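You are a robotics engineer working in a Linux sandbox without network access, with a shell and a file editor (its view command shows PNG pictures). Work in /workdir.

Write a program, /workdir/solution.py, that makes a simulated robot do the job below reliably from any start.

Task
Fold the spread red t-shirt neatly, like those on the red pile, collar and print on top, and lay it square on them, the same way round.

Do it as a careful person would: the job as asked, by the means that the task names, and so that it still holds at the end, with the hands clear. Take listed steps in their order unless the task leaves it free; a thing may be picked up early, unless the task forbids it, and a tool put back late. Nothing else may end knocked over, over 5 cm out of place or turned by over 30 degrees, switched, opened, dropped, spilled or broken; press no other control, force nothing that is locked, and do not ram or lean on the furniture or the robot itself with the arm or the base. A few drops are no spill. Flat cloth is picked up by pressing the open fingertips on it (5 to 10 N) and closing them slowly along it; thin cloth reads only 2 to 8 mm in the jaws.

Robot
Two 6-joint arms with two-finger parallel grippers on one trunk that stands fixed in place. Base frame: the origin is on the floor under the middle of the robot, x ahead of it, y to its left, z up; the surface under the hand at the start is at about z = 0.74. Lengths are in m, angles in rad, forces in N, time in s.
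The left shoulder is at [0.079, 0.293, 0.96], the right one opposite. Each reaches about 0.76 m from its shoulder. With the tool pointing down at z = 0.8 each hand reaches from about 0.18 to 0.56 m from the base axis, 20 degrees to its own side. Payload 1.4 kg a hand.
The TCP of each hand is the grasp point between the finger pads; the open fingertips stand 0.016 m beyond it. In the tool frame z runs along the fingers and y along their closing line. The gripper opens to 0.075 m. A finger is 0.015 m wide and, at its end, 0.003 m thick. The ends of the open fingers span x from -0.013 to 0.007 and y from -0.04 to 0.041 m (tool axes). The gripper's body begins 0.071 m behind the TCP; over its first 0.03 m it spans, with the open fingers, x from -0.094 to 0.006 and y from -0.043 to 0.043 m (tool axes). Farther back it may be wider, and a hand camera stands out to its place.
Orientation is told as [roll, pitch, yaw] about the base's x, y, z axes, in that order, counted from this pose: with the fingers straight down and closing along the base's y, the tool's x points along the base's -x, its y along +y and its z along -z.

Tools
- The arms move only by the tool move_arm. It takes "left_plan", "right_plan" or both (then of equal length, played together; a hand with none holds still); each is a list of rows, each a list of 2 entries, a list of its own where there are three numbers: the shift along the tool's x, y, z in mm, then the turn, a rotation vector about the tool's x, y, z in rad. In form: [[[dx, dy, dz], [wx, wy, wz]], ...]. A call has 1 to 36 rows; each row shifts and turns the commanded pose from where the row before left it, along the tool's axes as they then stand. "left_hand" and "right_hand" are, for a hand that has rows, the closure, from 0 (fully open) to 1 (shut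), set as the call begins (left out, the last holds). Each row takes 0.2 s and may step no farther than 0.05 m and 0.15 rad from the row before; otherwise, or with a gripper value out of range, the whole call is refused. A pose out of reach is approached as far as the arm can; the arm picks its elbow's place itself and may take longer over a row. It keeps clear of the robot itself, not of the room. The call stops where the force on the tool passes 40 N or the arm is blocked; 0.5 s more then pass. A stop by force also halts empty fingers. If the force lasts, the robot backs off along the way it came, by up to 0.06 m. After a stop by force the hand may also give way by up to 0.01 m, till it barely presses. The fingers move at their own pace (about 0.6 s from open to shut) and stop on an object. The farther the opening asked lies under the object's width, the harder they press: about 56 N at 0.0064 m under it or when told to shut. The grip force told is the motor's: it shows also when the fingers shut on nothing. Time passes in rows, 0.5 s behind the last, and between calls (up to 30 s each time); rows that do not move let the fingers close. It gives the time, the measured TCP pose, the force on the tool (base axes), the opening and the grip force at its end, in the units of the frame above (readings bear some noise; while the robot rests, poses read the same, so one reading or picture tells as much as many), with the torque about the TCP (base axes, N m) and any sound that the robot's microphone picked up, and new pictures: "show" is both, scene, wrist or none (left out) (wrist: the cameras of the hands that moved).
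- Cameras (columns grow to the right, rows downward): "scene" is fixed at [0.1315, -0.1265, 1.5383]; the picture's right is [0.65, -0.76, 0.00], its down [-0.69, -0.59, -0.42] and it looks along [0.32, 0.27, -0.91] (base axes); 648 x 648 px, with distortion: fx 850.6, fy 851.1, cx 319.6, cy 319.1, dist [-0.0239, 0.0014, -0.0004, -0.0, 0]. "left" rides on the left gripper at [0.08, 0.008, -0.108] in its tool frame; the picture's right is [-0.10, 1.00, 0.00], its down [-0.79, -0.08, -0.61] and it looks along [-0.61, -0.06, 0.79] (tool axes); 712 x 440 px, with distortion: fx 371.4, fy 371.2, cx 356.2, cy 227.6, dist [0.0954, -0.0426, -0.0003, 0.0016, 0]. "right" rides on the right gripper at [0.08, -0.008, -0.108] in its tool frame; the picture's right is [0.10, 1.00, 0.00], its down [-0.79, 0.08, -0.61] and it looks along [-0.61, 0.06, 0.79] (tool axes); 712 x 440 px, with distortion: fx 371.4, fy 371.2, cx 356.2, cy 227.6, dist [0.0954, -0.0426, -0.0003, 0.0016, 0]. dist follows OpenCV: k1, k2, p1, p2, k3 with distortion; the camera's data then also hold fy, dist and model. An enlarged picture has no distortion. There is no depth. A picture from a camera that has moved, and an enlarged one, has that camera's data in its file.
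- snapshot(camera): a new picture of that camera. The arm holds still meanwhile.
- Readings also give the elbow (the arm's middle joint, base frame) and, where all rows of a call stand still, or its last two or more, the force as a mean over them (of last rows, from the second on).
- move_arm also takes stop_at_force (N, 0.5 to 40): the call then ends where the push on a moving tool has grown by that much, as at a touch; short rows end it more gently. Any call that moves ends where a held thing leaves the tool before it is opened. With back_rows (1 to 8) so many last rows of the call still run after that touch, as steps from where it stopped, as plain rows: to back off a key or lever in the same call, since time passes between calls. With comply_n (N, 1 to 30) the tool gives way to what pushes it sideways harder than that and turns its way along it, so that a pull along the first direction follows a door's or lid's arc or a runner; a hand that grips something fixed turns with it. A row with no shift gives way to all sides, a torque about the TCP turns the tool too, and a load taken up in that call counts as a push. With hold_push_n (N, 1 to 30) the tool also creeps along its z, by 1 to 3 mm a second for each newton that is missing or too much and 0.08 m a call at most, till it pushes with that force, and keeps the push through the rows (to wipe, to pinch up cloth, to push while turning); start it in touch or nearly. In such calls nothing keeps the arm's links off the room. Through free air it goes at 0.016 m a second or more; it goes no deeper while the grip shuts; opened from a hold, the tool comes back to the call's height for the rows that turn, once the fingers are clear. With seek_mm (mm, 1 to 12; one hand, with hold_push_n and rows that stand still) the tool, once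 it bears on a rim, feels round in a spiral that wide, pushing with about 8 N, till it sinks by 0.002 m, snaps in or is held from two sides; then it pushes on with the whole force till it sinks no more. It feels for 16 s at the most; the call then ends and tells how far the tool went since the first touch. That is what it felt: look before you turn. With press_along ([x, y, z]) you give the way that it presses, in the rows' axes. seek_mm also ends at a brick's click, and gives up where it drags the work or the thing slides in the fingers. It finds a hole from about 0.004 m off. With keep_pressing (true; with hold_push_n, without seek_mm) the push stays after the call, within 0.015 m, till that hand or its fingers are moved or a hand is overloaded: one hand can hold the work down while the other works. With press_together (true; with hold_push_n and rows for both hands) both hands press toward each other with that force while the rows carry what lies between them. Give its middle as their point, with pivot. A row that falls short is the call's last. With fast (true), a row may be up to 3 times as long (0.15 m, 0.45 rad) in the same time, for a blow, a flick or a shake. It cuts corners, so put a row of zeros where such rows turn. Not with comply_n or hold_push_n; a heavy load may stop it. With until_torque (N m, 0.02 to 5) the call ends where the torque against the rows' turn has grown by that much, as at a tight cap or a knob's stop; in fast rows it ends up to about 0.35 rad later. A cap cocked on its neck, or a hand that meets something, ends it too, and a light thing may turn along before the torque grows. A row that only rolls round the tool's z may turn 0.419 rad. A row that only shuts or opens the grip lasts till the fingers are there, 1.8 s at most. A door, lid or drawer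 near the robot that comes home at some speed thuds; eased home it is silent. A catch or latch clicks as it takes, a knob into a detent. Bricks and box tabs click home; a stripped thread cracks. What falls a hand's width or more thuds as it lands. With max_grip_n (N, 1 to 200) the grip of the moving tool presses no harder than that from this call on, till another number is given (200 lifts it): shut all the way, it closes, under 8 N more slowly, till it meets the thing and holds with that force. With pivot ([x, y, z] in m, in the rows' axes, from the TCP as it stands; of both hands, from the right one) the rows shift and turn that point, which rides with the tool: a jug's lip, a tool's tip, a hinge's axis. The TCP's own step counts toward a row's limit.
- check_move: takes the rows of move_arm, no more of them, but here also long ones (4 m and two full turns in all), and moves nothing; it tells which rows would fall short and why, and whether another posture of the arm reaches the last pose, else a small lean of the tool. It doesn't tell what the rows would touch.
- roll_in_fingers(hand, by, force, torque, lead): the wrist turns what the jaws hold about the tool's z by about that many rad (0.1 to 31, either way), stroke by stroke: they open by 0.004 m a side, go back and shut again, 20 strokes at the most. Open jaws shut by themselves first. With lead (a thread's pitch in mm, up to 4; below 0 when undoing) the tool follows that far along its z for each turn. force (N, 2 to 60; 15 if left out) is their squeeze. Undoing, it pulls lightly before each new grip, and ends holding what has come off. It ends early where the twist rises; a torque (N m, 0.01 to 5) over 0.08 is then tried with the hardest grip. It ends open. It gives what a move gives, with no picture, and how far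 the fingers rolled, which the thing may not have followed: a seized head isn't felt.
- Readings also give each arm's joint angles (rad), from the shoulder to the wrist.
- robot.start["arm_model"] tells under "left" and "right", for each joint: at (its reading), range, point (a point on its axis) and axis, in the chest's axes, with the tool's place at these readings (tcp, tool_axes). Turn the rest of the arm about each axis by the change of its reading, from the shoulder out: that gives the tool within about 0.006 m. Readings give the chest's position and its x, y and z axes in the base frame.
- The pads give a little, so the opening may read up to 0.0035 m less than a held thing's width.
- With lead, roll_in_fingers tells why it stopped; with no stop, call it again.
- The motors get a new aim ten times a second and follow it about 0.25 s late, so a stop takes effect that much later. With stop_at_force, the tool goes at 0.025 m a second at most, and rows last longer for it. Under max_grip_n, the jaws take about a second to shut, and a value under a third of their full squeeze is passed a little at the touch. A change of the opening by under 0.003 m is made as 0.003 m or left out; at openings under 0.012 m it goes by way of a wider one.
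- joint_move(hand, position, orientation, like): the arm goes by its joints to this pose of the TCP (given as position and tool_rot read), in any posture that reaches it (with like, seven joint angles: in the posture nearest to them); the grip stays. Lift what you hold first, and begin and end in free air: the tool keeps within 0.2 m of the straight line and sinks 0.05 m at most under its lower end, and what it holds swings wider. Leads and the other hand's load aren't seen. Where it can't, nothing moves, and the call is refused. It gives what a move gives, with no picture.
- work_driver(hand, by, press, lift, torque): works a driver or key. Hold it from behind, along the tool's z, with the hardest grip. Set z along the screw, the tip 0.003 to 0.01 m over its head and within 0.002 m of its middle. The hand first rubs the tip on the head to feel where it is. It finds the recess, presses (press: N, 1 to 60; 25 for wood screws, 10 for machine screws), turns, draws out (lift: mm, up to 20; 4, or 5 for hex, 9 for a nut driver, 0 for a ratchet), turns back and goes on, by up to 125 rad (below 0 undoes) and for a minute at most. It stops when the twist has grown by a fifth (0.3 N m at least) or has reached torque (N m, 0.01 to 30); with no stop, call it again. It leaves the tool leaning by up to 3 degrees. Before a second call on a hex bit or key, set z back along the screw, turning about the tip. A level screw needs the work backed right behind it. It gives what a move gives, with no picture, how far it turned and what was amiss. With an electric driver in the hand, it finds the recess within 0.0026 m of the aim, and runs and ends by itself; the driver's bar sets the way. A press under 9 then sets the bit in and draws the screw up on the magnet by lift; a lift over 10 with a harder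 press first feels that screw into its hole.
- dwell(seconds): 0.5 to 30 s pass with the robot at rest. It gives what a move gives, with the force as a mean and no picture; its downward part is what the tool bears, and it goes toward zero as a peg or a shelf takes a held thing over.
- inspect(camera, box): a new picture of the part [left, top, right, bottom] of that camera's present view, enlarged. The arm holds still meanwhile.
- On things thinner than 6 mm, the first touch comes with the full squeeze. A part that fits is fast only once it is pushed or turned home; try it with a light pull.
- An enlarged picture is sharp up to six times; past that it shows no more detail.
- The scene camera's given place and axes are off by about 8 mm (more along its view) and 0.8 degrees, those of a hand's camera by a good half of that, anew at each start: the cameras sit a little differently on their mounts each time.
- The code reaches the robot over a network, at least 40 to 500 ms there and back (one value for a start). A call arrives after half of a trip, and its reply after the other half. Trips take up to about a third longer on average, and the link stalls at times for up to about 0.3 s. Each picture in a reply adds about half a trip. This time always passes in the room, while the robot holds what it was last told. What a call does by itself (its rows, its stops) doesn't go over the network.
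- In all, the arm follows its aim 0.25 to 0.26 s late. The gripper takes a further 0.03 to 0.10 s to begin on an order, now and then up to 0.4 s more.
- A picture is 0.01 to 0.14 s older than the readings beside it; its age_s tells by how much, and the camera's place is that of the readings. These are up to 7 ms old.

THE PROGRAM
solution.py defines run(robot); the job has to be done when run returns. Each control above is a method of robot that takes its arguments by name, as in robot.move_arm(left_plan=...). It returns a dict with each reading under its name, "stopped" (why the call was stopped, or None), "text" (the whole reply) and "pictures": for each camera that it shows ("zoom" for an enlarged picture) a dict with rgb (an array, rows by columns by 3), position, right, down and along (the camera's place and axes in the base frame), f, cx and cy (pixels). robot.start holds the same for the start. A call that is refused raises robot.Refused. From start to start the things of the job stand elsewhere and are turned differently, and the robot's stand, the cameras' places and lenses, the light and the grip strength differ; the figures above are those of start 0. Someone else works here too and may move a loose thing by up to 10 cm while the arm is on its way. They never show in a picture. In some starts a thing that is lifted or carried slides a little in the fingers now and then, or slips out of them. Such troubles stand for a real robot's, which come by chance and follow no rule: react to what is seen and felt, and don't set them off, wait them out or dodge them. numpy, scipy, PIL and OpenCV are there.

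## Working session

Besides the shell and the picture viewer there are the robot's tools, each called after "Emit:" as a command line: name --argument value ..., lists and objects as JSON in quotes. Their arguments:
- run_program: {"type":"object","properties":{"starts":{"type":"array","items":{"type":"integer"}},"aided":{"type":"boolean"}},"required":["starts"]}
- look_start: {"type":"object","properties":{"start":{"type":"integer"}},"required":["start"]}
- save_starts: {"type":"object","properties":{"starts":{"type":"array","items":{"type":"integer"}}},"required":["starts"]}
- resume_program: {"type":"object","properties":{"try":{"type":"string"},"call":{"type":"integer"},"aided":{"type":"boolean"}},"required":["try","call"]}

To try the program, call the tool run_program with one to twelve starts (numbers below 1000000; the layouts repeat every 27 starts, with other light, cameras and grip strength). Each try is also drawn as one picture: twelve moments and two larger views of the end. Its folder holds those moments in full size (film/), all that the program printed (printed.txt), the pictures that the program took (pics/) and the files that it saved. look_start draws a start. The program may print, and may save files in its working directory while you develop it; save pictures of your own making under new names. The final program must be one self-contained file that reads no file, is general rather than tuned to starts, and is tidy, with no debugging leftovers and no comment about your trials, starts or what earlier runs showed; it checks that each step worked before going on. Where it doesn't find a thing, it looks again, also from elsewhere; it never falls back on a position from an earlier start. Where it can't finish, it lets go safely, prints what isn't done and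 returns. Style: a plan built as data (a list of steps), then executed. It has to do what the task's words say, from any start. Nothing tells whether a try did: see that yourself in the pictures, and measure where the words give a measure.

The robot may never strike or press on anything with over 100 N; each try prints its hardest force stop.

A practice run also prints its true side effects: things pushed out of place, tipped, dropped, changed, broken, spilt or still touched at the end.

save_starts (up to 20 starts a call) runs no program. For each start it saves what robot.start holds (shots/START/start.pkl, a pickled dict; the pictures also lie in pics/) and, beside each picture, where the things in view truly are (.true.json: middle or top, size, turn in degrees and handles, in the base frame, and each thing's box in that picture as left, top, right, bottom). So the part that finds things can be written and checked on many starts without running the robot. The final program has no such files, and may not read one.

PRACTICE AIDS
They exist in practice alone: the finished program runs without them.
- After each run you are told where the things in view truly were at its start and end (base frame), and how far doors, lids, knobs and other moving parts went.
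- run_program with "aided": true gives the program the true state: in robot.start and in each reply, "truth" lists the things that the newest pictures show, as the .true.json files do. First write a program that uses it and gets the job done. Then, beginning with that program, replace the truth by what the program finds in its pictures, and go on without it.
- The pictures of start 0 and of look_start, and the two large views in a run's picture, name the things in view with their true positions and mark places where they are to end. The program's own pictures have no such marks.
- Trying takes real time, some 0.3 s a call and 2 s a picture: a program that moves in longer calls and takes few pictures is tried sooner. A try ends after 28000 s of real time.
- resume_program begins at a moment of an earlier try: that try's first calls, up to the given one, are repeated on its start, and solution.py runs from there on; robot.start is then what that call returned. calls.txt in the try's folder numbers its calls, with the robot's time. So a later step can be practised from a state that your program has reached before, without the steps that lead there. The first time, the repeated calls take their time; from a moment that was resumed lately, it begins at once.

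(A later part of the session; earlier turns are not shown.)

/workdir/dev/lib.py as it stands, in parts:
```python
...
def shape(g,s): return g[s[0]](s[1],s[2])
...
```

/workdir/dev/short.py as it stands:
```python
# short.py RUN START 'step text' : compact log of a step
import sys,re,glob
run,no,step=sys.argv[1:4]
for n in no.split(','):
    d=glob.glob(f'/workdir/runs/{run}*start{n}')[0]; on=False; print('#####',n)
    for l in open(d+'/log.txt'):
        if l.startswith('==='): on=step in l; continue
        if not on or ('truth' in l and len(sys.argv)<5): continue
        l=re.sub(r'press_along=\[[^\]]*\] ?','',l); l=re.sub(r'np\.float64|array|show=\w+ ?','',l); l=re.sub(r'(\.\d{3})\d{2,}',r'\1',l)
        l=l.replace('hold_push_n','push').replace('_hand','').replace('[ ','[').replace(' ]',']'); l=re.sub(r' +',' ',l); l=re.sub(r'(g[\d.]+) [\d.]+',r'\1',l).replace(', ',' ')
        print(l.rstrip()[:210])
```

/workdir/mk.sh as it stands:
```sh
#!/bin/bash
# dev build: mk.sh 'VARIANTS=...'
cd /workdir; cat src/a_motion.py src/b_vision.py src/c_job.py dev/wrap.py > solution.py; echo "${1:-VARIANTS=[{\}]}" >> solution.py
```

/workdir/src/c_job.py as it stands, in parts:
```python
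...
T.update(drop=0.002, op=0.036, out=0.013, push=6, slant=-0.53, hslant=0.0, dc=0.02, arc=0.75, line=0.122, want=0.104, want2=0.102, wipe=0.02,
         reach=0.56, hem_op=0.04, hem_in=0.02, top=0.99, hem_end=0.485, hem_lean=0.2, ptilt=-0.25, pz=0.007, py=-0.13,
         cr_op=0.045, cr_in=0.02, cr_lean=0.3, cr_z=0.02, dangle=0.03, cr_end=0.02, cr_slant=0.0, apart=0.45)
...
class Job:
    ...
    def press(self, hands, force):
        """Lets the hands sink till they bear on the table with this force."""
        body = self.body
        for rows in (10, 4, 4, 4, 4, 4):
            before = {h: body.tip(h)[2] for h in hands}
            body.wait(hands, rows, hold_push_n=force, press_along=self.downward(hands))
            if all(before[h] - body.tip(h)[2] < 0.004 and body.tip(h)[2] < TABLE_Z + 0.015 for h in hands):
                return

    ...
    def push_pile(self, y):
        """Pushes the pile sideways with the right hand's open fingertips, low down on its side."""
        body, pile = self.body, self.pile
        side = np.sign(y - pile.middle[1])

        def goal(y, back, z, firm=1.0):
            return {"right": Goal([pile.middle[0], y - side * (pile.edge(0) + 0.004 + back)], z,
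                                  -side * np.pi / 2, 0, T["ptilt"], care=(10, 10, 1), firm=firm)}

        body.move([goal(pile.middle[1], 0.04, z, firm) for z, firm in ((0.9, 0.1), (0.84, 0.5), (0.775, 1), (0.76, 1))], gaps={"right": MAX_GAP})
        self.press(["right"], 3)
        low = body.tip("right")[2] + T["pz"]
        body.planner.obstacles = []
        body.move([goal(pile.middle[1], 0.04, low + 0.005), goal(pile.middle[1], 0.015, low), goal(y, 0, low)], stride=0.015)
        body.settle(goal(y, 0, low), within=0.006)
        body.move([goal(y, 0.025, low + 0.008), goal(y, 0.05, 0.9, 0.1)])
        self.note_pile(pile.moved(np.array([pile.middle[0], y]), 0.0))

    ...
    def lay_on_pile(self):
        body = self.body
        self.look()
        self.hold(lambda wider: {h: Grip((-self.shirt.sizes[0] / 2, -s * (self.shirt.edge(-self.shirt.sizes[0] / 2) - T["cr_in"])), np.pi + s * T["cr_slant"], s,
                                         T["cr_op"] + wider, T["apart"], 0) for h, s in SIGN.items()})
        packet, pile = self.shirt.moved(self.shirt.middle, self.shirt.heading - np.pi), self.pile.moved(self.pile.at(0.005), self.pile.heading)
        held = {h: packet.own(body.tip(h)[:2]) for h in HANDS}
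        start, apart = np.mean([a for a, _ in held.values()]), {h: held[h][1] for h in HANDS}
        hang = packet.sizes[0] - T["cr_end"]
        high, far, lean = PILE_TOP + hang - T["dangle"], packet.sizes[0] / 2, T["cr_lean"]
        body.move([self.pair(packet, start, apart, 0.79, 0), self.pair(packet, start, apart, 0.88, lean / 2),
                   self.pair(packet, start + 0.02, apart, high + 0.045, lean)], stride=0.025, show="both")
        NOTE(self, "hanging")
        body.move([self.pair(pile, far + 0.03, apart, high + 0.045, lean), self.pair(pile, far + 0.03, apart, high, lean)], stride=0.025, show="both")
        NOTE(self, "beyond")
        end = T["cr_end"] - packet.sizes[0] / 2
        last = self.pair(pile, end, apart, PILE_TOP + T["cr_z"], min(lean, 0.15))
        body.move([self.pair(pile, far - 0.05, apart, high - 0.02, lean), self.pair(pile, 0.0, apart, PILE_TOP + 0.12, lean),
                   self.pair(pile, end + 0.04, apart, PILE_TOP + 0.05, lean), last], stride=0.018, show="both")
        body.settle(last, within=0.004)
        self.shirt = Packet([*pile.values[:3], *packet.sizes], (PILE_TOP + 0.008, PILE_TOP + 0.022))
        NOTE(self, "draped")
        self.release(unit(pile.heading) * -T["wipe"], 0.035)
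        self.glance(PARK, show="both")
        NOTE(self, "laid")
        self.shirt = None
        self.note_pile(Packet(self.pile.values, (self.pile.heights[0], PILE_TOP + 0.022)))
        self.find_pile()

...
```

```bash
cd /workdir; for n in 8 4 17 35 31 44 62 58 71; do python3 dev/short.py 021 $n 'push the pile' t | grep -E '####|\* pile|truth pile|stopped' | sed 's/shirt \[[^]]*\]//' | awk '{printf "%s", $0; if ($0 ~ /truth|####|stopped/) print ""}'; done; python3 dev/short.py 021 4 'push the pile' | grep '^#' | grep -v ' l \['
```

```text
##### 8
 * pile 0.7923  pile [0.375 -0.356 0.006 0.222 0.21 0.094] truth pile [([0.382 -0.361 0.771] -89.0) ([0.379 -0.358 0.75] -91.0)]
 * pile 0.808  pile [0.373 -0.259 0.028 0.226 0.208 0.112] truth pile [([0.378 -0.264 0.771] -87.0) ([0.376 -0.26 0.75] -89.0)]
 * pile 0.8658  pile [0.365 -0.369 -0.015 0.222 0.199 0.121] truth pile [([0.372 -0.369 0.771] -91.0) ([0.368 -0.37 0.75] -93.0)]
##### 4
 * pile 0.8245  pile [0.327 -0.408 -0.016 0.221 0.199 0.083] truth pile [([0.332 -0.411 0.771] -89.0) ([0.329 -0.408 0.75] -91.0)]
 > stopped in row 12 (right hand): the force on the tool passed its limit at 40 N (the readings are from after the stop); the commanded pose is now the measured one
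 * pile 0.8705  pile [0.322 -0.298 0.045 0.226 0.202 0.097] truth pile [([0.325 -0.3 0.771] -87.0) ([0.324 -0.296 0.75] -89.0)]
 * pile 0.8066  pile [0.323 -0.413 -0.086 0.221 0.197 0.1 ] truth pile [([0.327 -0.414 0.771] -93.0) ([0.324 -0.416 0.75] -94.0)]
##### 17
 * pile 0.8843  pile [0.333 -0.357 0.005 0.223 0.201 0.095] truth pile [([0.332 -0.361 0.771] -89.0) ([0.329 -0.358 0.75] -91.0)]
 * pile 0.8849  pile [0.329 -0.241 0.014 0.226 0.203 0.112] truth pile [([0.33 -0.245 0.771] -89.0) ([0.326 -0.242 0.75] -91.0)]
 * pile 0.8793  pile [0.333 -0.366 -0.071 0.223 0.199 0.123] truth pile [([0.333 -0.369 0.771] -94.0) ([0.329 -0.373 0.75] -95.0)]
##### 35
 * pile 0.8391  pile [0.375 -0.361 0.002 0.223 0.199 0.09] truth pile [([0.382 -0.361 0.771] -89.0) ([0.379 -0.358 0.75] -91.0)]
 * pile 0.9339  pile [0.371 -0.253 0.019 0.228 0.203 0.111] truth pile [([0.378 -0.256 0.771] -88.0) ([0.375 -0.256 0.75] -90.0)]
 * pile 0.897  pile [0.36 -0.377 -0.04 0.223 0.199 0.125] truth pile [([0.365 -0.376 0.771] -91.0) ([0.363 -0.378 0.75] -94.0)]
##### 31
 * pile 0.8945  pile [0.331 -0.411 -0.008 0.221 0.2 0.077] truth pile [([0.332 -0.411 0.771] -89.0) ([0.329 -0.408 0.75] -91.0)]
 * pile 0.9283  pile [0.324 -0.291 0.039 0.221 0.198 0.09] truth pile [([0.326 -0.291 0.771] -87.0) ([0.325 -0.29 0.75] -89.0)]
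 * pile 0.8803  pile [0.323 -0.419 -0.034 0.219 0.198 0.093] truth pile [([0.323 -0.418 0.771] -91.0) ([0.32 -0.421 0.75] -94.0)]
##### 44
 * pile 0.8789  pile [0.331 -0.356 0.02 0.224 0.203 0.097] truth pile [([0.332 -0.361 0.771] -89.0) ([0.329 -0.358 0.75] -91.0)]
 * pile 0.9391  pile [0.325 -0.246 0.019 0.225 0.2 0.112] truth pile [([0.329 -0.247 0.771] -89.0) ([0.325 -0.247 0.75] -91.0)]
 * pile 0.8782  pile [0.323 -0.365 -0.072 0.223 0.2 0.116] truth pile [([0.324 -0.368 0.771] -94.0) ([0.321 -0.373 0.75] -96.0)]
##### 62
 * pile 0.7738  pile [0.374 -0.358 0.024 0.222 0.198 0.101] truth pile [([0.383 -0.361 0.771] -89.0) ([0.38 -0.357 0.75] -91.0)]
 * pile 0.7963  pile [0.374 -0.248 0.008 0.228 0.204 0.119] truth pile [([0.379 -0.256 0.771] -89.0) ([0.376 -0.253 0.75] -90.0)]
 * pile 0.8937  pile [0.37 -0.368 -0.052 0.22 0.198 0.134] truth pile [([0.377 -0.371 0.771] -94.0) ([0.374 -0.374 0.75] -96.0)]
##### 58
 * pile 0.8264  pile [0.329 -0.41 -0.008 0.221 0.199 0.08] truth pile [([0.332 -0.411 0.771] -89.0) ([0.329 -0.408 0.75] -91.0)]
 * pile 0.8951  pile [0.327 -0.291 0.051 0.224 0.202 0.092] truth pile [([0.329 -0.293 0.771] -87.0) ([0.329 -0.288 0.75] -89.0)]
 * pile 0.838  pile [0.328 -0.415 -0.071 0.22 0.196 0.089] truth pile [([0.331 -0.415 0.771] -93.0) ([0.329 -0.417 0.75] -95.0)]
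##### 71
 * pile 0.8612  pile [0.33 -0.357 0.01 0.221 0.199 0.095] truth pile [([0.332 -0.361 0.771] -89.0) ([0.329 -0.358 0.75] -91.0)]
 * pile 0.8566  pile [0.328 -0.245 0.055 0.225 0.2 0.115] truth pile [([0.33 -0.248 0.771] -87.0) ([0.33 -0.244 0.75] -88.0)]
 * pile 0.7703  pile [0.335 -0.364 -0.048 0.222 0.198 0.121] truth pile [([0.334 -0.367 0.771] -93.0) ([0.331 -0.37 0.75] -95.0)]
##### 4
#9 [29.7] n=15 right=0.0 r [0.326 -0.553 0.762] a[-1.57 0. -0.25] F[-1 0 2] g0.0751
#10 [32.5] n=10 push=3 r [0.325 -0.553 0.745] a[-1.57 -0. -0.25] F[-2 2 5] g0.0751
#11 [34.0] n=4 push=3 r [0.325 -0.553 0.745] a[-1.57 -0. -0.25] F[-1 0 6] g0.0751
#12 [37.4] n=12 r [0.342 -0.434 0.746] a[-1.57 0.06 -0.17] F[0 1 0] g0.0751
#13 [38.4] n=1 r [0.328 -0.409 0.749] a[-1.57 -0. -0.23] F[2 -2 -2] g0.0751
#14 [40.2] n=5 r [0.326 -0.455 0.898] a[-1.57 -0.01 -0.26] F[-2 3 -2] g0.0751
#17 [53.3] n=17 right=0.0 r [0.323 -0.151 0.761] a[1.57 -0. -0.25] F[0 0 1] g0.0751
#18 [56.1] n=10 push=3 r [0.322 -0.152 0.743] a[1.57 0. -0.25] F[-1 0 5] g0.0751
#19 [57.6] n=4 push=3 r [0.322 -0.151 0.743] a[1.57 0. -0.25] F[-1 -1 6] g0.0751
#20 [60.9] n=12 r [0.324 -0.299 0.743] a[1.57 0. -0.23] F[3 2 -4] g0.0751
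#21 [61.8] n=1 r [0.319 -0.304 0.747] a[1.57 0.01 -0.24] F[1 2 -2] g0.0751
#22 [63.6] n=5 r [0.32 -0.253 0.898] a[1.58 -0.01 -0.26] F[1 0 -3] g0.0751
```

```bash
cd /workdir && sed -i 's/ptilt=-0.25, pz=0.007/ptilt=-0.15, pz=0.011/; s/pile.edge(0) + 0.004 + back/pile.edge(0) + 0.009 + back/; s/goal(pile.middle\[1\], 0.04,/goal(pile.middle[1], 0.035,/g; s/self.pile.at(0.005)/self.pile.at(0.003, -0.002)/; s/body.tip(h)\[2\] < TABLE_Z + 0.015/body.tip(h)[2] < TABLE_Z + 0.018/' src/c_job.py && ./mk.sh 'VARIANTS=[{},dict(hslant=-0.4,dc=0.03,cr_lean=0.0),dict(dc=0.03,cr_lean=0.55)]' && OMP_NUM_THREADS=1 python3 dev/mock2.py 999 1000 2>&1 | grep -E "!!|Not|Error|start|cpu|File|MOCK" | uniq | cut -c1-120
```

```text
== start 999
      !! strain right [ 0.588 -0.203  0.766] elbow 0.97 att [-0.52  0.06  0.31] want [-0.53  0.06  0.  ]
      !! arms near 0.035
      !! strain right [0.596 0.067 0.76 ] elbow 0.91 att [0.61 0.21 0.74] want [0.53 0.   0.  ]
      !! arms near 0.035
      !! strain right [ 0.573 -0.03   0.762] elbow 0.94 att [ 0.8  -0.07  0.45] want [0.8 0.  0. ]
      !! arms near 0.035
      !! strain right [ 0.577 -0.15   0.754] elbow 1.15 att [ 0.81 -0.1   0.35] want [0.8 0.  0. ]
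      !! arms near 0.035
      !! strain left [0.595 0.203 0.766] elbow 0.99 att [ 0.51 -0.06  0.35] want [ 0.53 -0.06  0.  ]
      !! arms near 0.035
      !! strain left [0.595 0.203 0.756] elbow 0.94 att [ 0.52 -0.06  0.32] want [ 0.53 -0.06  0.  ]
      !! strain left [ 0.603 -0.066  0.76 ] elbow 0.89 att [-0.62 -0.23  0.77] want [-0.53  0.    0.  ]
      !! arms near 0.035
cpu 5.5 sim 235
== start 1000
      !! strain left [ 0.252 -0.117  0.766] elbow 0.74 att [-0.28  0.05 -0.12] want [-0.4   0.06  0.  ]
      !! strain right [ 0.58  -0.198  0.766] elbow 1.26 att [-0.49  0.06  0.43] want [-0.53  0.06  0.  ]
      !! arms near 0.035
      !! miss left [ 0.252 -0.117  0.756] 0.0001 [ 0.23 -0.   -0.18]
      !! strain left [ 0.252 -0.117  0.756] elbow 0.66 att [-0.17  0.05 -0.18] want [-0.4   0.06  0.  ]
      !! strain right [ 0.58  -0.198  0.756] elbow 1.1 att [-0.52  0.06  0.33] want [-0.53  0.06  0.  ]
      !! arms near 0.035
      !! strain right [0.588 0.061 0.76 ] elbow 0.94 att [0.55 0.11 0.7 ] want [0.53 0.   0.  ]
      !! arms near 0.035
      !! strain right [ 0.573 -0.03   0.762] elbow 0.94 att [ 0.8  -0.07  0.45] want [0.8 0.  0. ]
      !! arms near 0.035
      !! strain right [ 0.58  -0.15   0.755] elbow 1.14 att [ 0.81 -0.11  0.36] want [0.8 0.  0. ]
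      !! arms near 0.035
      !! strain left [0.587 0.198 0.766] elbow 1.28 att [ 0.48 -0.06  0.48] want [ 0.53 -0.06  0.  ]
      !! strain right [0.259 0.117 0.766] elbow 0.75 att [ 0.3  -0.05 -0.09] want [ 0.4  -0.06  0.  ]
      !! arms near 0.034
      !! strain left [0.587 0.198 0.756] elbow 1.15 att [ 0.5  -0.06  0.39] want [ 0.53 -0.06  0.  ]
      !! strain right [0.259 0.117 0.756] elbow 0.66 att [ 0.21 -0.05 -0.15] want [ 0.4  -0.06  0.  ]
      !! arms near 0.035
      !! strain left [ 0.595 -0.061  0.76 ] elbow 0.93 att [-0.57 -0.12  0.72] want [-0.53  0.    0.  ]
      !! arms near 0.035
      !! arms near 0.036
      !! arms near 0.035
cpu 5.6 sim 234
```

Emit:
run_program --starts '[999,1000,1001,1002,1003,1004,1007,1012,1016,1020,1021,1023]' --aided true

```text
start 999: the program ran to its end; ended at 260 s after 106 calls; force stops 0; side effects: none; picture: runs/022_start999/film.png
truly, at the start (base frame, m): small red t-shirt middle [0.491, 0.054, 0.742], its own corners (two of the hem, then the upper outer ends) [[0.21, -0.093, 0.742], [0.257, 0.268, 0.743], [0.653, 0.309, 0.743], [0.581, -0.235, 0.743]], the middle of its top edge [0.713, 0.024, 0.742], 100% lying open; folded red t-shirt middle [0.332, -0.411, 0.771], turned -89.0 degrees; folded red t-shirt middle [0.329, -0.408, 0.75], turned -91.0 degrees
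truly, at the end (base frame, m): small red t-shirt middle [0.313, -0.403, 0.792], its own corners (two of the hem, then the upper outer ends) [[0.421, -0.3, 0.786], [0.401, -0.515, 0.783], [0.365, -0.407, 0.79], [0.355, -0.42, 0.803]], the middle of its top edge [0.441, -0.415, 0.783], 32% lying open; folded red t-shirt middle [0.324, -0.402, 0.771], turned -93.0 degrees; folded red t-shirt middle [0.321, -0.403, 0.75], turned -95.0 degrees

start 1000: the program ran to its end; ended at 301 s after 121 calls; force stops 0; side effects: none; picture: runs/022_start1000/film.png
truly, at the start (base frame, m): small red t-shirt middle [0.467, 0.059, 0.742], its own corners (two of the hem, then the upper outer ends) [[0.246, -0.17, 0.742], [0.177, 0.189, 0.743], [0.54, 0.352, 0.743], [0.643, -0.187, 0.743]], the middle of its top edge [0.687, 0.101, 0.742], 100% lying open; folded red t-shirt middle [0.332, -0.411, 0.771], turned -89.0 degrees; folded red t-shirt middle [0.329, -0.408, 0.75], turned -91.0 degrees
truly, at the end (base frame, m): small red t-shirt middle [0.317, -0.421, 0.795], its own corners (two of the hem, then the upper outer ends) [[0.428, -0.331, 0.794], [0.404, -0.524, 0.793], [0.392, -0.444, 0.793], [0.377, -0.434, 0.797]], the middle of its top edge [0.439, -0.428, 0.782], 30% lying open; folded red t-shirt middle [0.32, -0.421, 0.771], turned -93.0 degrees; folded red t-shirt middle [0.317, -0.419, 0.75], turned -94.0 degrees

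start 1001: the program ran to its end; ended at 285 s after 108 calls; force stops 0; side effects: none; picture: runs/022_start1001/film.png
truly, at the start (base frame, m): small red t-shirt middle [0.49, 0.011, 0.742], its own corners (two of the hem, then the upper outer ends) [[0.242, -0.186, 0.742], [0.22, 0.178, 0.743], [0.6, 0.293, 0.743], [0.633, -0.255, 0.743]], the middle of its top edge [0.714, 0.025, 0.742], 100% lying open; folded red t-shirt middle [0.332, -0.461, 0.771], turned -89.0 degrees; folded red t-shirt middle [0.329, -0.458, 0.75], turned -91.0 degrees
truly, at the end (base frame, m): small red t-shirt middle [0.348, -0.471, 0.794], its own corners (two of the hem, then the upper outer ends) [[0.472, -0.371, 0.774], [0.394, -0.527, 0.783], [0.412, -0.49, 0.79], [0.453, -0.453, 0.785]], the middle of its top edge [0.456, -0.528, 0.77], 31% lying open; folded red t-shirt middle [0.336, -0.458, 0.771], turned -94.0 degrees; folded red t-shirt middle [0.334, -0.463, 0.75], turned -95.0 degrees

start 1002: the program ran to its end; ended at 290 s after 121 calls; force stops 0; side effects: none; picture: runs/022_start1002/film.png
truly, at the start (base frame, m): small red t-shirt middle [0.467, 0.096, 0.742], its own corners (two of the hem, then the upper outer ends) [[0.216, -0.098, 0.742], [0.199, 0.267, 0.743], [0.581, 0.376, 0.743], [0.606, -0.172, 0.743]], the middle of its top edge [0.691, 0.106, 0.742], 100% lying open; folded red t-shirt middle [0.382, -0.411, 0.771], turned -89.0 degrees; folded red t-shirt middle [0.379, -0.408, 0.75], turned -91.0 degrees
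truly, at the end (base frame, m): small red t-shirt middle [0.358, -0.414, 0.791], its own corners (two of the hem, then the upper outer ends) [[0.454, -0.321, 0.787], [0.43, -0.504, 0.786], [0.449, -0.428, 0.783], [0.425, -0.42, 0.795]], the middle of its top edge [0.495, -0.423, 0.783], 33% lying open; folded red t-shirt middle [0.373, -0.413, 0.75], turned -95.0 degrees

start 1003: the program ran to its end; ended at 264 s after 106 calls; force stops 0; side effects: none; picture: runs/022_start1003/film.png
truly, at the start (base frame, m): small red t-shirt middle [0.486, 0.088, 0.742], its own corners (two of the hem, then the upper outer ends) [[0.179, 0.008, 0.742], [0.307, 0.349, 0.743], [0.702, 0.3, 0.743], [0.509, -0.214, 0.743]], the middle of its top edge [0.696, 0.009, 0.742], 100% lying open; folded red t-shirt middle [0.332, -0.411, 0.771], turned -89.0 degrees; folded red t-shirt middle [0.329, -0.408, 0.75], turned -91.0 degrees
truly, at the end (base frame, m): small red t-shirt middle [0.323, -0.421, 0.793], its own corners (two of the hem, then the upper outer ends) [[0.431, -0.327, 0.784], [0.41, -0.477, 0.789], [0.402, -0.43, 0.789], [0.376, -0.459, 0.798]], the middle of its top edge [0.456, -0.432, 0.782], 31% lying open; folded red t-shirt middle [0.337, -0.417, 0.771], turned -93.0 degrees; folded red t-shirt middle [0.334, -0.421, 0.75], turned -94.0 degrees

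start 1004: the program ran to its end; ended at 301 s after 113 calls; force stops 0; side effects: none; picture: runs/022_start1004/film.png
truly, at the start (base frame, m): small red t-shirt middle [0.456, -0.009, 0.742], its own corners (two of the hem, then the upper outer ends) [[0.228, -0.23, 0.742], [0.171, 0.13, 0.743], [0.538, 0.282, 0.743], [0.624, -0.26, 0.743]], the middle of its top edge [0.677, 0.027, 0.742], 100% lying open; folded red t-shirt middle [0.332, -0.511, 0.771], turned -89.0 degrees; folded red t-shirt middle [0.329, -0.508, 0.75], turned -91.0 degrees
truly, at the end (base frame, m): small red t-shirt middle [0.294, -0.51, 0.791], its own corners (two of the hem, then the upper outer ends) [[0.394, -0.413, 0.789], [0.388, -0.638, 0.768], [0.354, -0.54, 0.792], [0.335, -0.508, 0.793]], the middle of its top edge [0.424, -0.496, 0.783], 32% lying open; folded red t-shirt middle [0.308, -0.508, 0.75], turned -94.0 degrees

start 1007: the program ran to its end; ended at 320 s after 118 calls; force stops 0; side effects: none; picture: runs/022_start1007/film.png
truly, at the start (base frame, m): small red t-shirt middle [0.51, 0.151, 0.742], its own corners (two of the hem, then the upper outer ends) [[0.228, 0.006, 0.742], [0.278, 0.367, 0.743], [0.673, 0.405, 0.743], [0.598, -0.139, 0.743]], the middle of its top edge [0.732, 0.12, 0.742], 100% lying open; folded red t-shirt middle [0.382, -0.361, 0.771], turned -89.0 degrees; folded red t-shirt middle [0.379, -0.358, 0.75], turned -91.0 degrees
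truly, at the end (base frame, m): small red t-shirt middle [0.362, -0.387, 0.789], its own corners (two of the hem, then the upper outer ends) [[0.453, -0.278, 0.785], [0.445, -0.489, 0.772], [0.433, -0.402, 0.793], [0.449, -0.363, 0.786]], the middle of its top edge [0.495, -0.413, 0.777], 34% lying open; folded red t-shirt middle [0.368, -0.374, 0.771], turned -91.0 degrees; folded red t-shirt middle [0.366, -0.374, 0.75], turned -94.0 degrees

start 1012: the program ran to its end; ended at 277 s after 111 calls; force stops 0; side effects: none; picture: runs/022_start1012/film.png
truly, at the start (base frame, m): small red t-shirt middle [0.432, 0.043, 0.742], its own corners (two of the hem, then the upper outer ends) [[0.173, -0.141, 0.742], [0.171, 0.224, 0.743], [0.558, 0.318, 0.743], [0.56, -0.231, 0.743]], the middle of its top edge [0.656, 0.044, 0.742], 100% lying open; folded red t-shirt middle [0.332, -0.461, 0.771], turned -89.0 degrees; folded red t-shirt middle [0.329, -0.458, 0.75], turned -91.0 degrees
truly, at the end (base frame, m): small red t-shirt middle [0.298, -0.464, 0.793], its own corners (two of the hem, then the upper outer ends) [[0.382, -0.349, 0.742], [0.393, -0.539, 0.786], [0.379, -0.485, 0.794], [0.357, -0.489, 0.806]], the middle of its top edge [0.424, -0.484, 0.783], 32% lying open; folded red t-shirt middle [0.309, -0.467, 0.75], turned -96.0 degrees

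start 1016: the program ran to its end; ended at 275 s after 112 calls; force stops 0; side effects: none; picture: runs/022_start1016/film.png
truly, at the start (base frame, m): small red t-shirt middle [0.492, 0.136, 0.742], its own corners (two of the hem, then the upper outer ends) [[0.241, -0.058, 0.742], [0.224, 0.306, 0.743], [0.606, 0.416, 0.743], [0.632, -0.132, 0.743]], the middle of its top edge [0.716, 0.147, 0.742], 100% lying open; folded red t-shirt middle [0.332, -0.361, 0.771], turned -89.0 degrees; folded red t-shirt middle [0.329, -0.358, 0.75], turned -91.0 degrees
truly, at the end (base frame, m): small red t-shirt middle [0.318, -0.361, 0.793], its own corners (two of the hem, then the upper outer ends) [[0.434, -0.276, 0.792], [0.375, -0.462, 0.782], [0.384, -0.385, 0.787], [0.384, -0.378, 0.79]], the middle of its top edge [0.452, -0.393, 0.777], 32% lying open; folded red t-shirt middle [0.329, -0.353, 0.771], turned -94.0 degrees; folded red t-shirt middle [0.326, -0.358, 0.75], turned -97.0 degrees

start 1020: the program ran to its end; ended at 343 s after 136 calls; force stops 1, the hardest at 40 N; side effects: none; picture: runs/022_start1020/film.png
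truly, at the start (base frame, m): small red t-shirt middle [0.464, -0.013, 0.742], its own corners (two of the hem, then the upper outer ends) [[0.21, -0.203, 0.742], [0.199, 0.162, 0.743], [0.583, 0.265, 0.743], [0.599, -0.284, 0.743]], the middle of its top edge [0.688, -0.006, 0.742], 100% lying open; folded red t-shirt middle [0.332, -0.461, 0.771], turned -89.0 degrees; folded red t-shirt middle [0.329, -0.458, 0.75], turned -91.0 degrees
truly, at the end (base frame, m): small red t-shirt middle [0.308, -0.471, 0.792], its own corners (two of the hem, then the upper outer ends) [[0.323, -0.341, 0.766], [0.316, -0.548, 0.789], [0.409, -0.49, 0.782], [0.417, -0.456, 0.783]], the middle of its top edge [0.456, -0.493, 0.768], 34% lying open; folded red t-shirt middle [0.327, -0.46, 0.771], turned -90.0 degrees; folded red t-shirt middle [0.324, -0.462, 0.75], turned -93.0 degrees

start 1021: the program ran to its end; ended at 319 s after 111 calls; force stops 0; side effects: none; picture: runs/022_start1021/film.png
truly, at the start (base frame, m): small red t-shirt middle [0.46, -0.077, 0.742], its own corners (two of the hem, then the upper outer ends) [[0.165, -0.196, 0.742], [0.248, 0.159, 0.743], [0.646, 0.161, 0.743], [0.521, -0.373, 0.743]], the middle of its top edge [0.678, -0.128, 0.742], 100% lying open; folded red t-shirt middle [0.332, -0.561, 0.771], turned -89.0 degrees; folded red t-shirt middle [0.329, -0.558, 0.75], turned -91.0 degrees
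truly, at the end (base frame, m): small red t-shirt middle [0.316, -0.563, 0.793], its own corners (two of the hem, then the upper outer ends) [[0.395, -0.434, 0.742], [0.385, -0.653, 0.786], [0.397, -0.575, 0.787], [0.372, -0.556, 0.793]], the middle of its top edge [0.449, -0.586, 0.774], 33% lying open

start 1023: the program ran to its end; ended at 280 s after 106 calls; force stops 0; side effects: none; picture: runs/022_start1023/film.png
truly, at the start (base frame, m): small red t-shirt middle [0.529, -0.121, 0.742], its own corners (two of the hem, then the upper outer ends) [[0.284, -0.323, 0.742], [0.256, 0.041, 0.743], [0.634, 0.163, 0.743], [0.677, -0.384, 0.743]], the middle of its top edge [0.752, -0.103, 0.742], 100% lying open; folded red t-shirt middle [0.382, -0.561, 0.771], turned -89.0 degrees; folded red t-shirt middle [0.379, -0.558, 0.75], turned -91.0 degrees
truly, at the end (base frame, m): small red t-shirt middle [0.357, -0.567, 0.793], its own corners (two of the hem, then the upper outer ends) [[0.459, -0.454, 0.78], [0.452, -0.674, 0.786], [0.409, -0.579, 0.792], [0.416, -0.586, 0.802]], the middle of its top edge [0.483, -0.568, 0.783], 32% lying open; folded red t-shirt middle [0.369, -0.565, 0.75], turned -94.0 degrees
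```

```bash
cd /workdir/dev && BARE=1 python3 stage.py 022 'lay the shirt' laid last 6 0.0012 -0.18,0.17,-0.15,0.15 && cp m.png m1.png && python3 stage.py 022 'fold the left' look last 6 0.0013 -0.03,0.53,-0.15,0.16 && cp m.png m2.png
```

```text
(no output)
```

View /workdir/dev/m1.png

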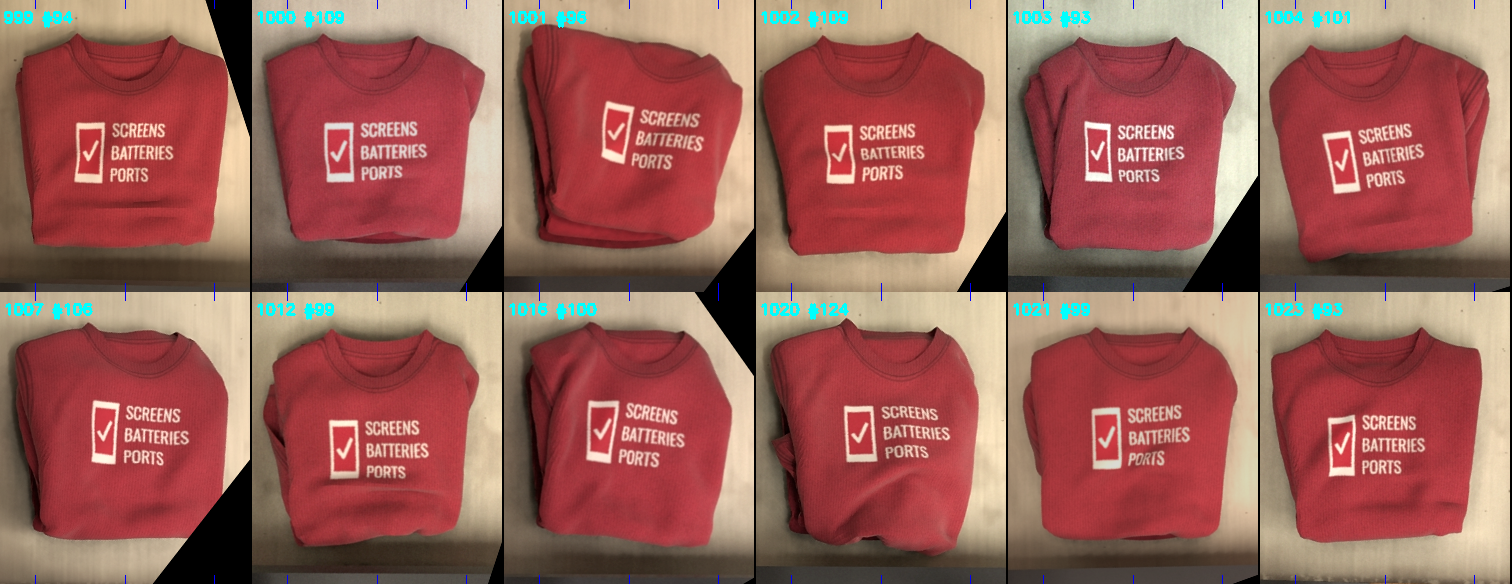

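View /workdir/dev/m2.png

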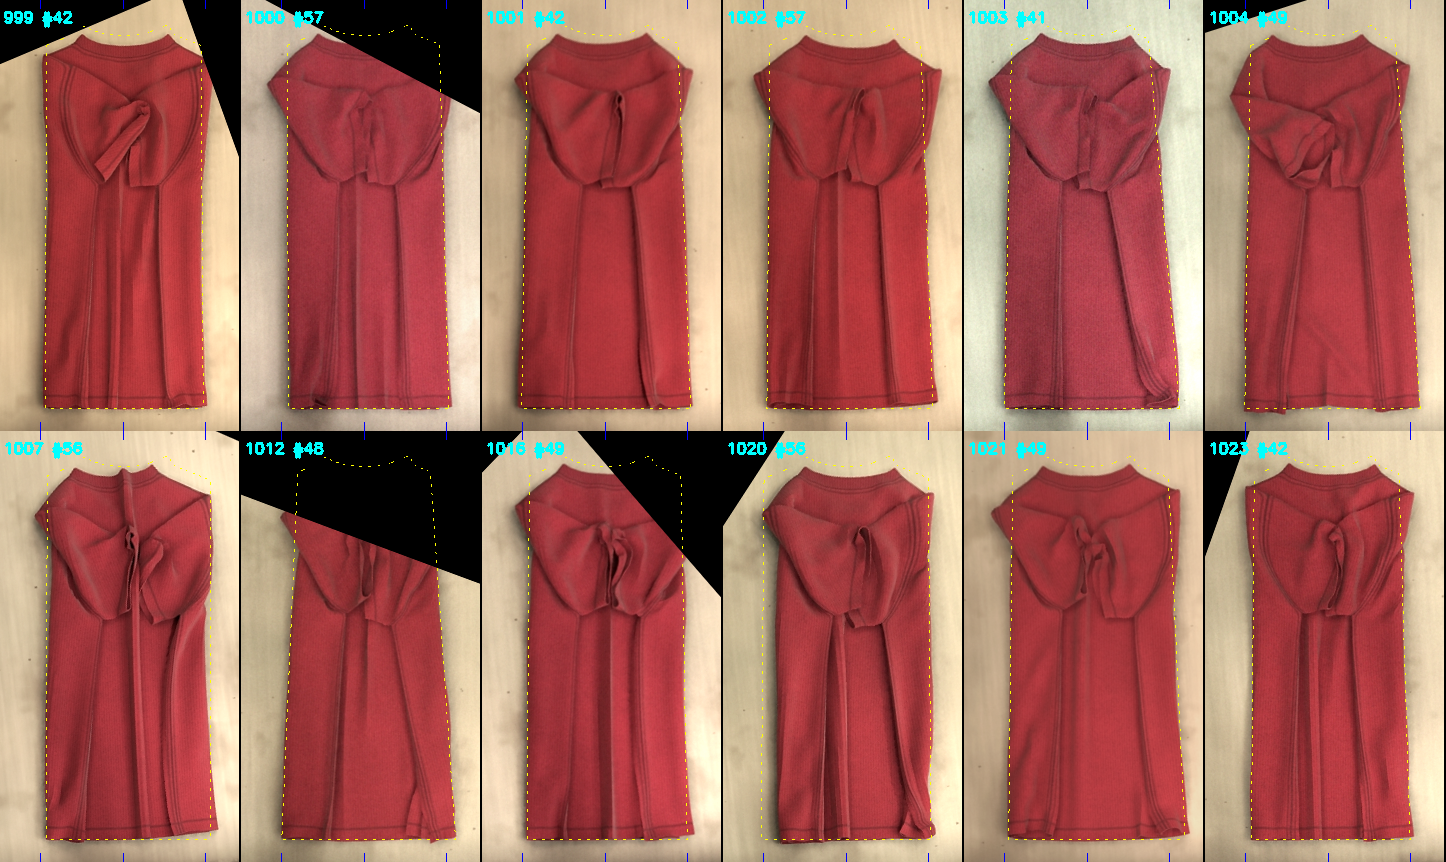

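```bash
cd /workdir/dev && BARE=1 python3 stage.py 022 'for its right' look last 6 0.0026 -0.04,0.54,-0.32,0.32 && cp m.png m1.png && python3 stage.py 022 'fold the right' look last 6 0.0018 -0.03,0.53,-0.15,0.3 && cp m.png m2.png && python3 stage.py 022 'for its left' look last 6 0.0018 -0.03,0.53,-0.15,0.3 && python3 -c "
import cv2,numpy as np
a=[cv2.imread(f) for f in ('m1.png','m2.png','m.png')]; w=max(i.shape[1] for i in a)
cv2.imwrite('m.png',np.vstack([cv2.copyMakeBorder(i,0,0,0,w-i.shape[1],0) for i in a]))"
```

```text
(no output)
```

View /workdir/dev/m.png

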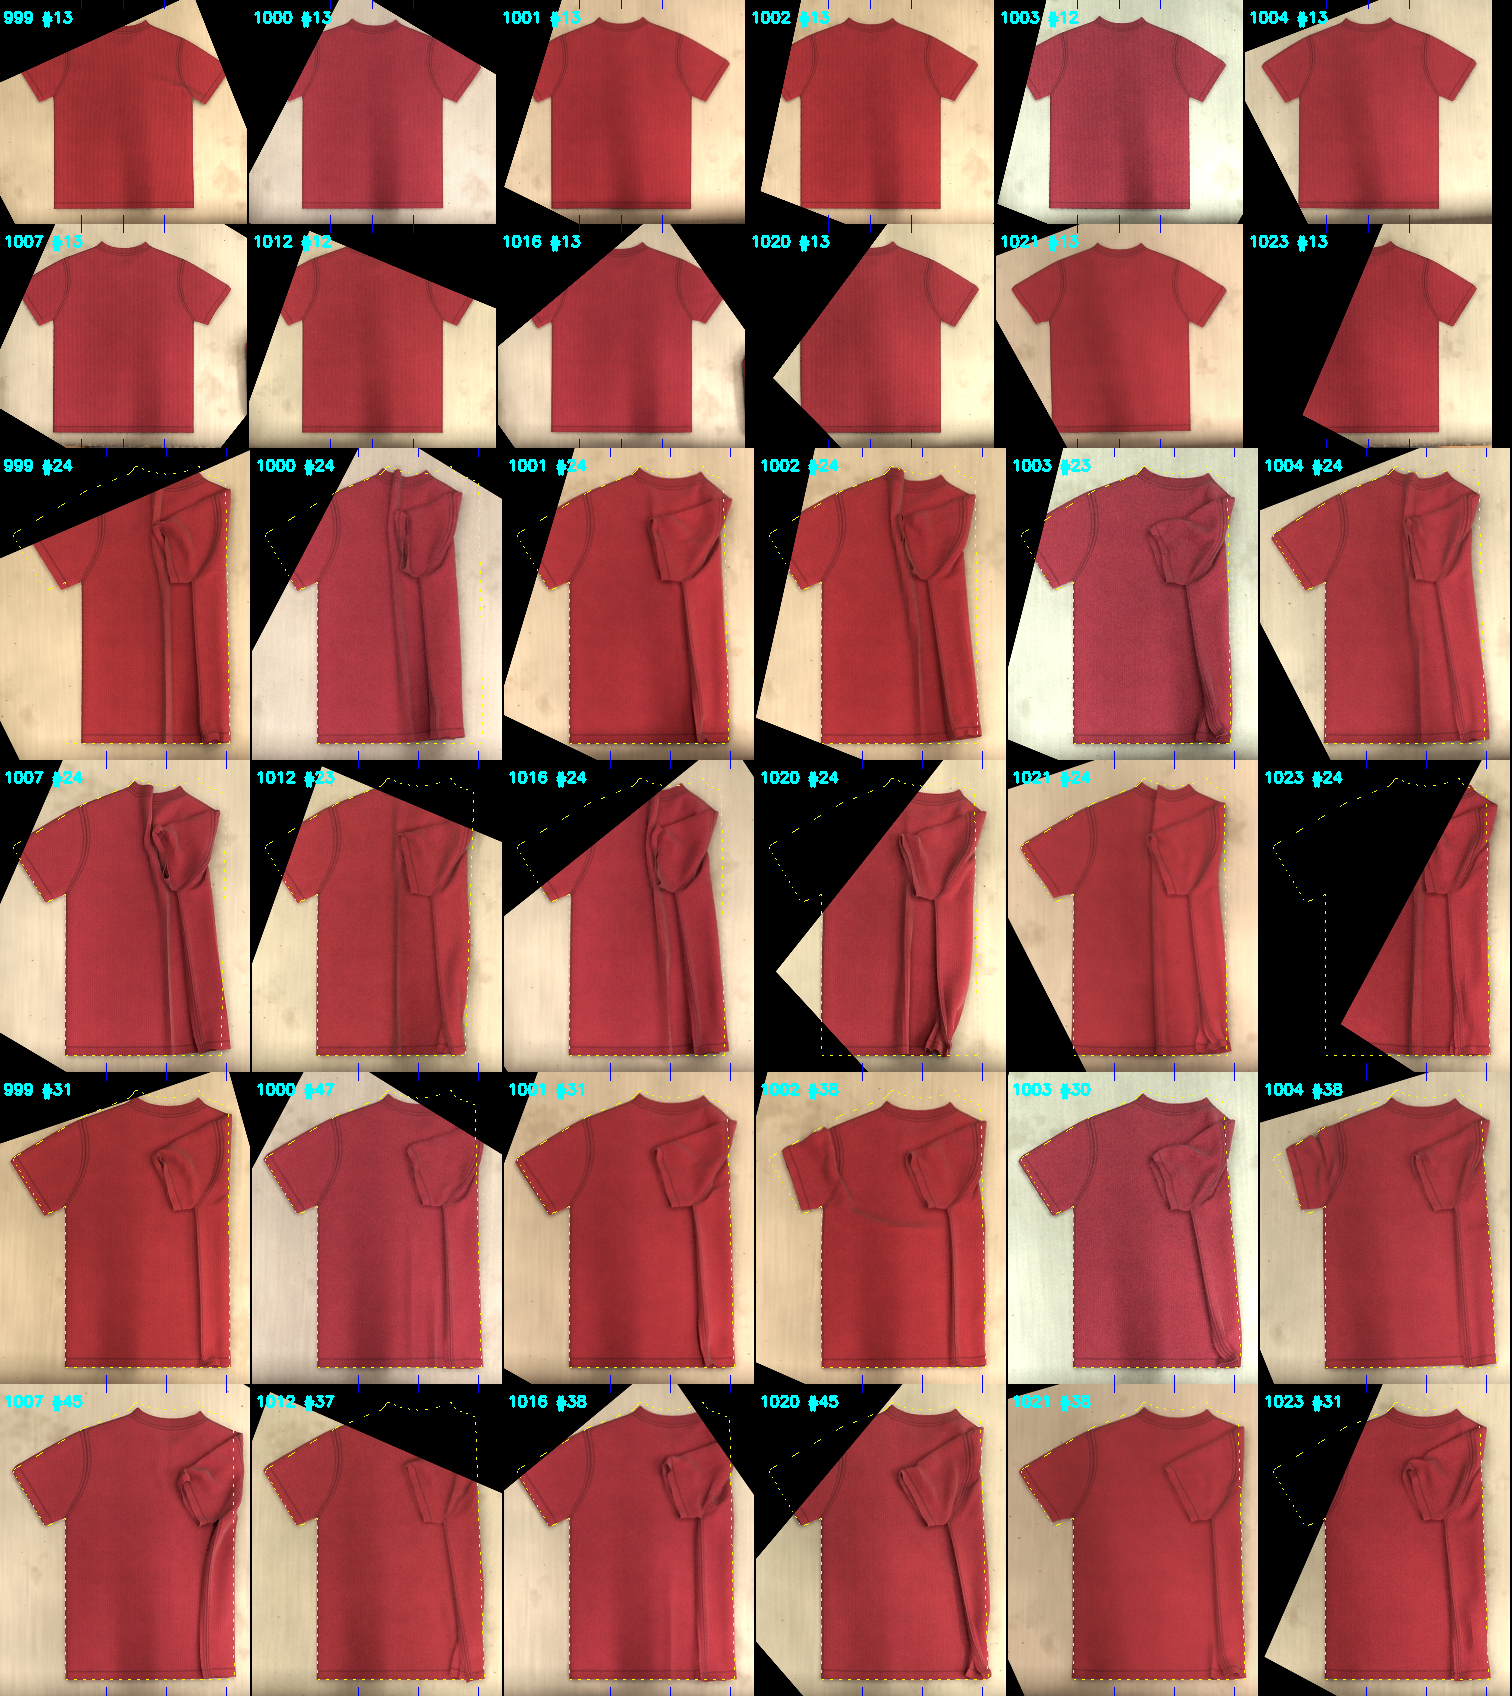

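```bash
cd /workdir; python3 dev/short.py 022 1002 'fold the right' t;  python3 dev/short.py 022 1003 'fold the right' t | tail -14
```

```text
##### 1002
#14 [35.0] n=18 left=0.52 right=0.52 l [0.256 -0.11 0.763] a[0.01 0.05 -0.11] F[-4 7 0] g0.0362 | r [0.595 -0.193 0.767] a[-0.51 0.06 0.34] F[-11 -3 1] g0.0362
 * hover {'right': ((1.0) ([0.002 -0.002])) 'left': ((0.94) ([0.005 -0.003]))} shirt [0.234 0.069 -0. 1. 1. 1. 1. ]
#15 [36.3] n=3 l [0.261 -0.111 0.756] a[0.04 0.05 -0.14] F[-3 5 0] g0.0362 | r [0.596 -0.196 0.757] a[-0.53 0.06 0.34] F[-6 -1 0] g0.0362
#16 [38.9] n=10 push=6 l [0.26 -0.113 0.742] a[0.04 0.05 -0.14] F[2 0 7] g0.0362 | r [0.601 -0.199 0.738] a[-0.53 0.06 0.33] F[-8 -1 4] g0.0362
#17 [40.3] n=4 push=6 l [0.26 -0.114 0.742] a[0.04 0.05 -0.14] F[2 0 6] g0.036 | r [0.601 -0.2 0.737] a[-0.53 0.05 0.32] F[-7 -1 5] g0.0362
#18 [41.7] n=4 push=6 left=1.0 right=1.0 l [0.259 -0.108 0.742] a[0.05 0.02 -0.14] F[3 -2 7] g0.0023 | r [0.619 -0.19 0.737] a[-0.53 0.08 0.34] F[-8 -2 6] g0.002
 * pinched 0.8897 {'left': ([0.024 -0.162]) 'right': ([0.384 -0.245])} shirt [0.234 0.054 0.003 1. 1. 1. 1. ]
 truth in own frame: own [[0.013 -0.169] [0.016 0.177] [0.402 0.266] [0.408 -0.269]] neck [0.495 -0.01] top 0.754
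#19 [46.0] n=17 l [0.257 -0.032 0.747] a[0.13 -0.16 -0.15] F[-3 2 3] g0.0023 | r [0.624 0.054 0.749] a[0.61 0.19 0.82] F[-6 -3 3] g0.002
 * line 0.86 {'left': (0.005) 'right': (0.008)} shirt [0.238 0.048 0.02 1. 1. 0.109 0.111]
 truth in own frame: own [[0.007 -0.087] [0.016 0.182] [0.403 0.263] [0.417 -0.007]] neck [0.488 -0.015] top 0.771
#20 [47.7] n=4 l [0.257 -0.023 0.75] a[0.17 -0.2 -0.17] F[3 -4 -1] g0.0023 | r [0.626 0.068 0.751] a[0.48 0.29 0.81] F[0 -2 1] g0.002
 * line 0.932 {'left': (-0.002) 'right': (0.007)} shirt [0.239 0.048 0.02 1. 1. 0.101 0.111]
 truth in own frame: own [[0.006 -0.079] [0.014 0.182] [0.402 0.263] [0.42 0.001]] neck [0.489 -0.01] top 0.771
#21 [49.1] n=3 l [0.255 -0.025 0.754] a[0.23 -0.23 -0.19] F[4 -2 -2] g0.0023 | r [0.623 0.081 0.751] a[0.35 0.43 0.79] F[0 -1 0] g0.002
#22 [51.0] n=5 left=0.6 right=0.6 l [0.252 -0.003 0.752] a[0.25 -0.22 -0.24] F[0 0 1] g0.0302 | r [0.626 0.104 0.757] a[0.14 0.63 0.73] F[-1 -1 2] g0.0299
#23 [52.2] n=3 l [0.251 0.003 0.843] a[0.26 -0.26 -0.23] F[-1 0 -2] g0.0302 | r [0.624 0.11 0.843] a[0.13 0.69 0.8] F[0 1 -3] g0.0299
#24 [55.9] n=15 l [0.33 0.44 0.95] a[-1.1 0. 0.] F[-3 -2 -2] g0.0302 | r [0.328 -0.439 0.952] a[1.09 0.01 -0. ] F[2 0 1] g0.0299
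 * look 0.7641 shirt [0.234 0.053 0.006 1. 1. 0.098 0.094]
 truth in own frame: own [[0.021 -0.06] [0.016 0.178] [0.402 0.265] [0.419 0.037]] neck [0.493 0.015] top 0.766
 * pinched 0.9048 {'left': ([0.026 -0.155]) 'right': ([0.364 -0.238])} shirt [0.228 0.059 -0.014 1. 1. 1. 1. ]
 truth in own frame: own [[0.004 -0.153] [0.001 0.183] [0.39 0.27] [0.377 -0.264]] neck [0.481 -0.006] top 0.758
#18 [47.7] n=17 l [0.248 -0.034 0.747] a[0.44 -0.11 -0.17] F[1 -1 2] g0.0012 | r [0.596 0.045 0.745] a[0.53 0.07 0.69] F[-4 -4 2] g0.0019
 * line 0.9433 {'left': (0.012) 'right': (0.012)} shirt [0.23 0.057 -0.008 1. 1. 0.117 0.114]
 truth in own frame: own [[0.009 -0.099] [-0.0 0.185] [0.39 0.269] [0.386 -0.007]] neck [0.477 -0.009] top 0.772
#19 [49.2] n=3 l [0.247 -0.007 0.749] a[0.44 -0.11 -0.18] F[2 -2 -2] g0.0012 | r [0.597 0.068 0.749] a[0.54 0.11 0.77] F[5 3 -1] g0.0019
 * line 0.9889 {'left': (-0.004) 'right': (0.005)} shirt [0.229 0.059 -0.018 1. 1. 0.095 0.111]
 truth in own frame: own [[0.011 -0.076] [-0.001 0.183] [0.388 0.27] [0.388 0.015]] neck [0.478 -0.006] top 0.772
#20 [50.5] n=2 l [0.245 -0.012 0.754] a[0.47 -0.13 -0.2] F[3 -2 -1] g0.0012 | r [0.593 0.076 0.751] a[0.56 0.15 0.79] F[9 6 -3] g0.0019
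#21 [52.1] n=4 left=0.6 right=0.6 l [0.244 0.007 0.753] a[0.47 -0.1 -0.24] F[3 -3 -2] g0.0302 | r [0.595 0.098 0.755] a[0.46 0.24 0.77] F[-6 -4 0] g0.0299
#22 [53.4] n=3 l [0.244 0.016 0.846] a[0.5 -0.17 -0.23] F[-2 1 -1] g0.0301 | r [0.596 0.105 0.846] a[0.46 0.28 0.88] F[0 1 -1] g0.0299
#23 [56.9] n=14 l [0.328 0.437 0.95] a[-1.1 0. 0.] F[0 0 1] g0.0301 | r [0.327 -0.442 0.942] a[1.09 0.01 0.01] F[4 -1 1] g0.0299
 * look 0.9183 shirt [0.225 0.058 -0.014 1. 1. 0.1 0.094]
 truth in own frame: own [[0.013 -0.08] [0.004 0.184] [0.393 0.269] [0.386 0.034]] neck [0.482 -0.006] top 0.768
```

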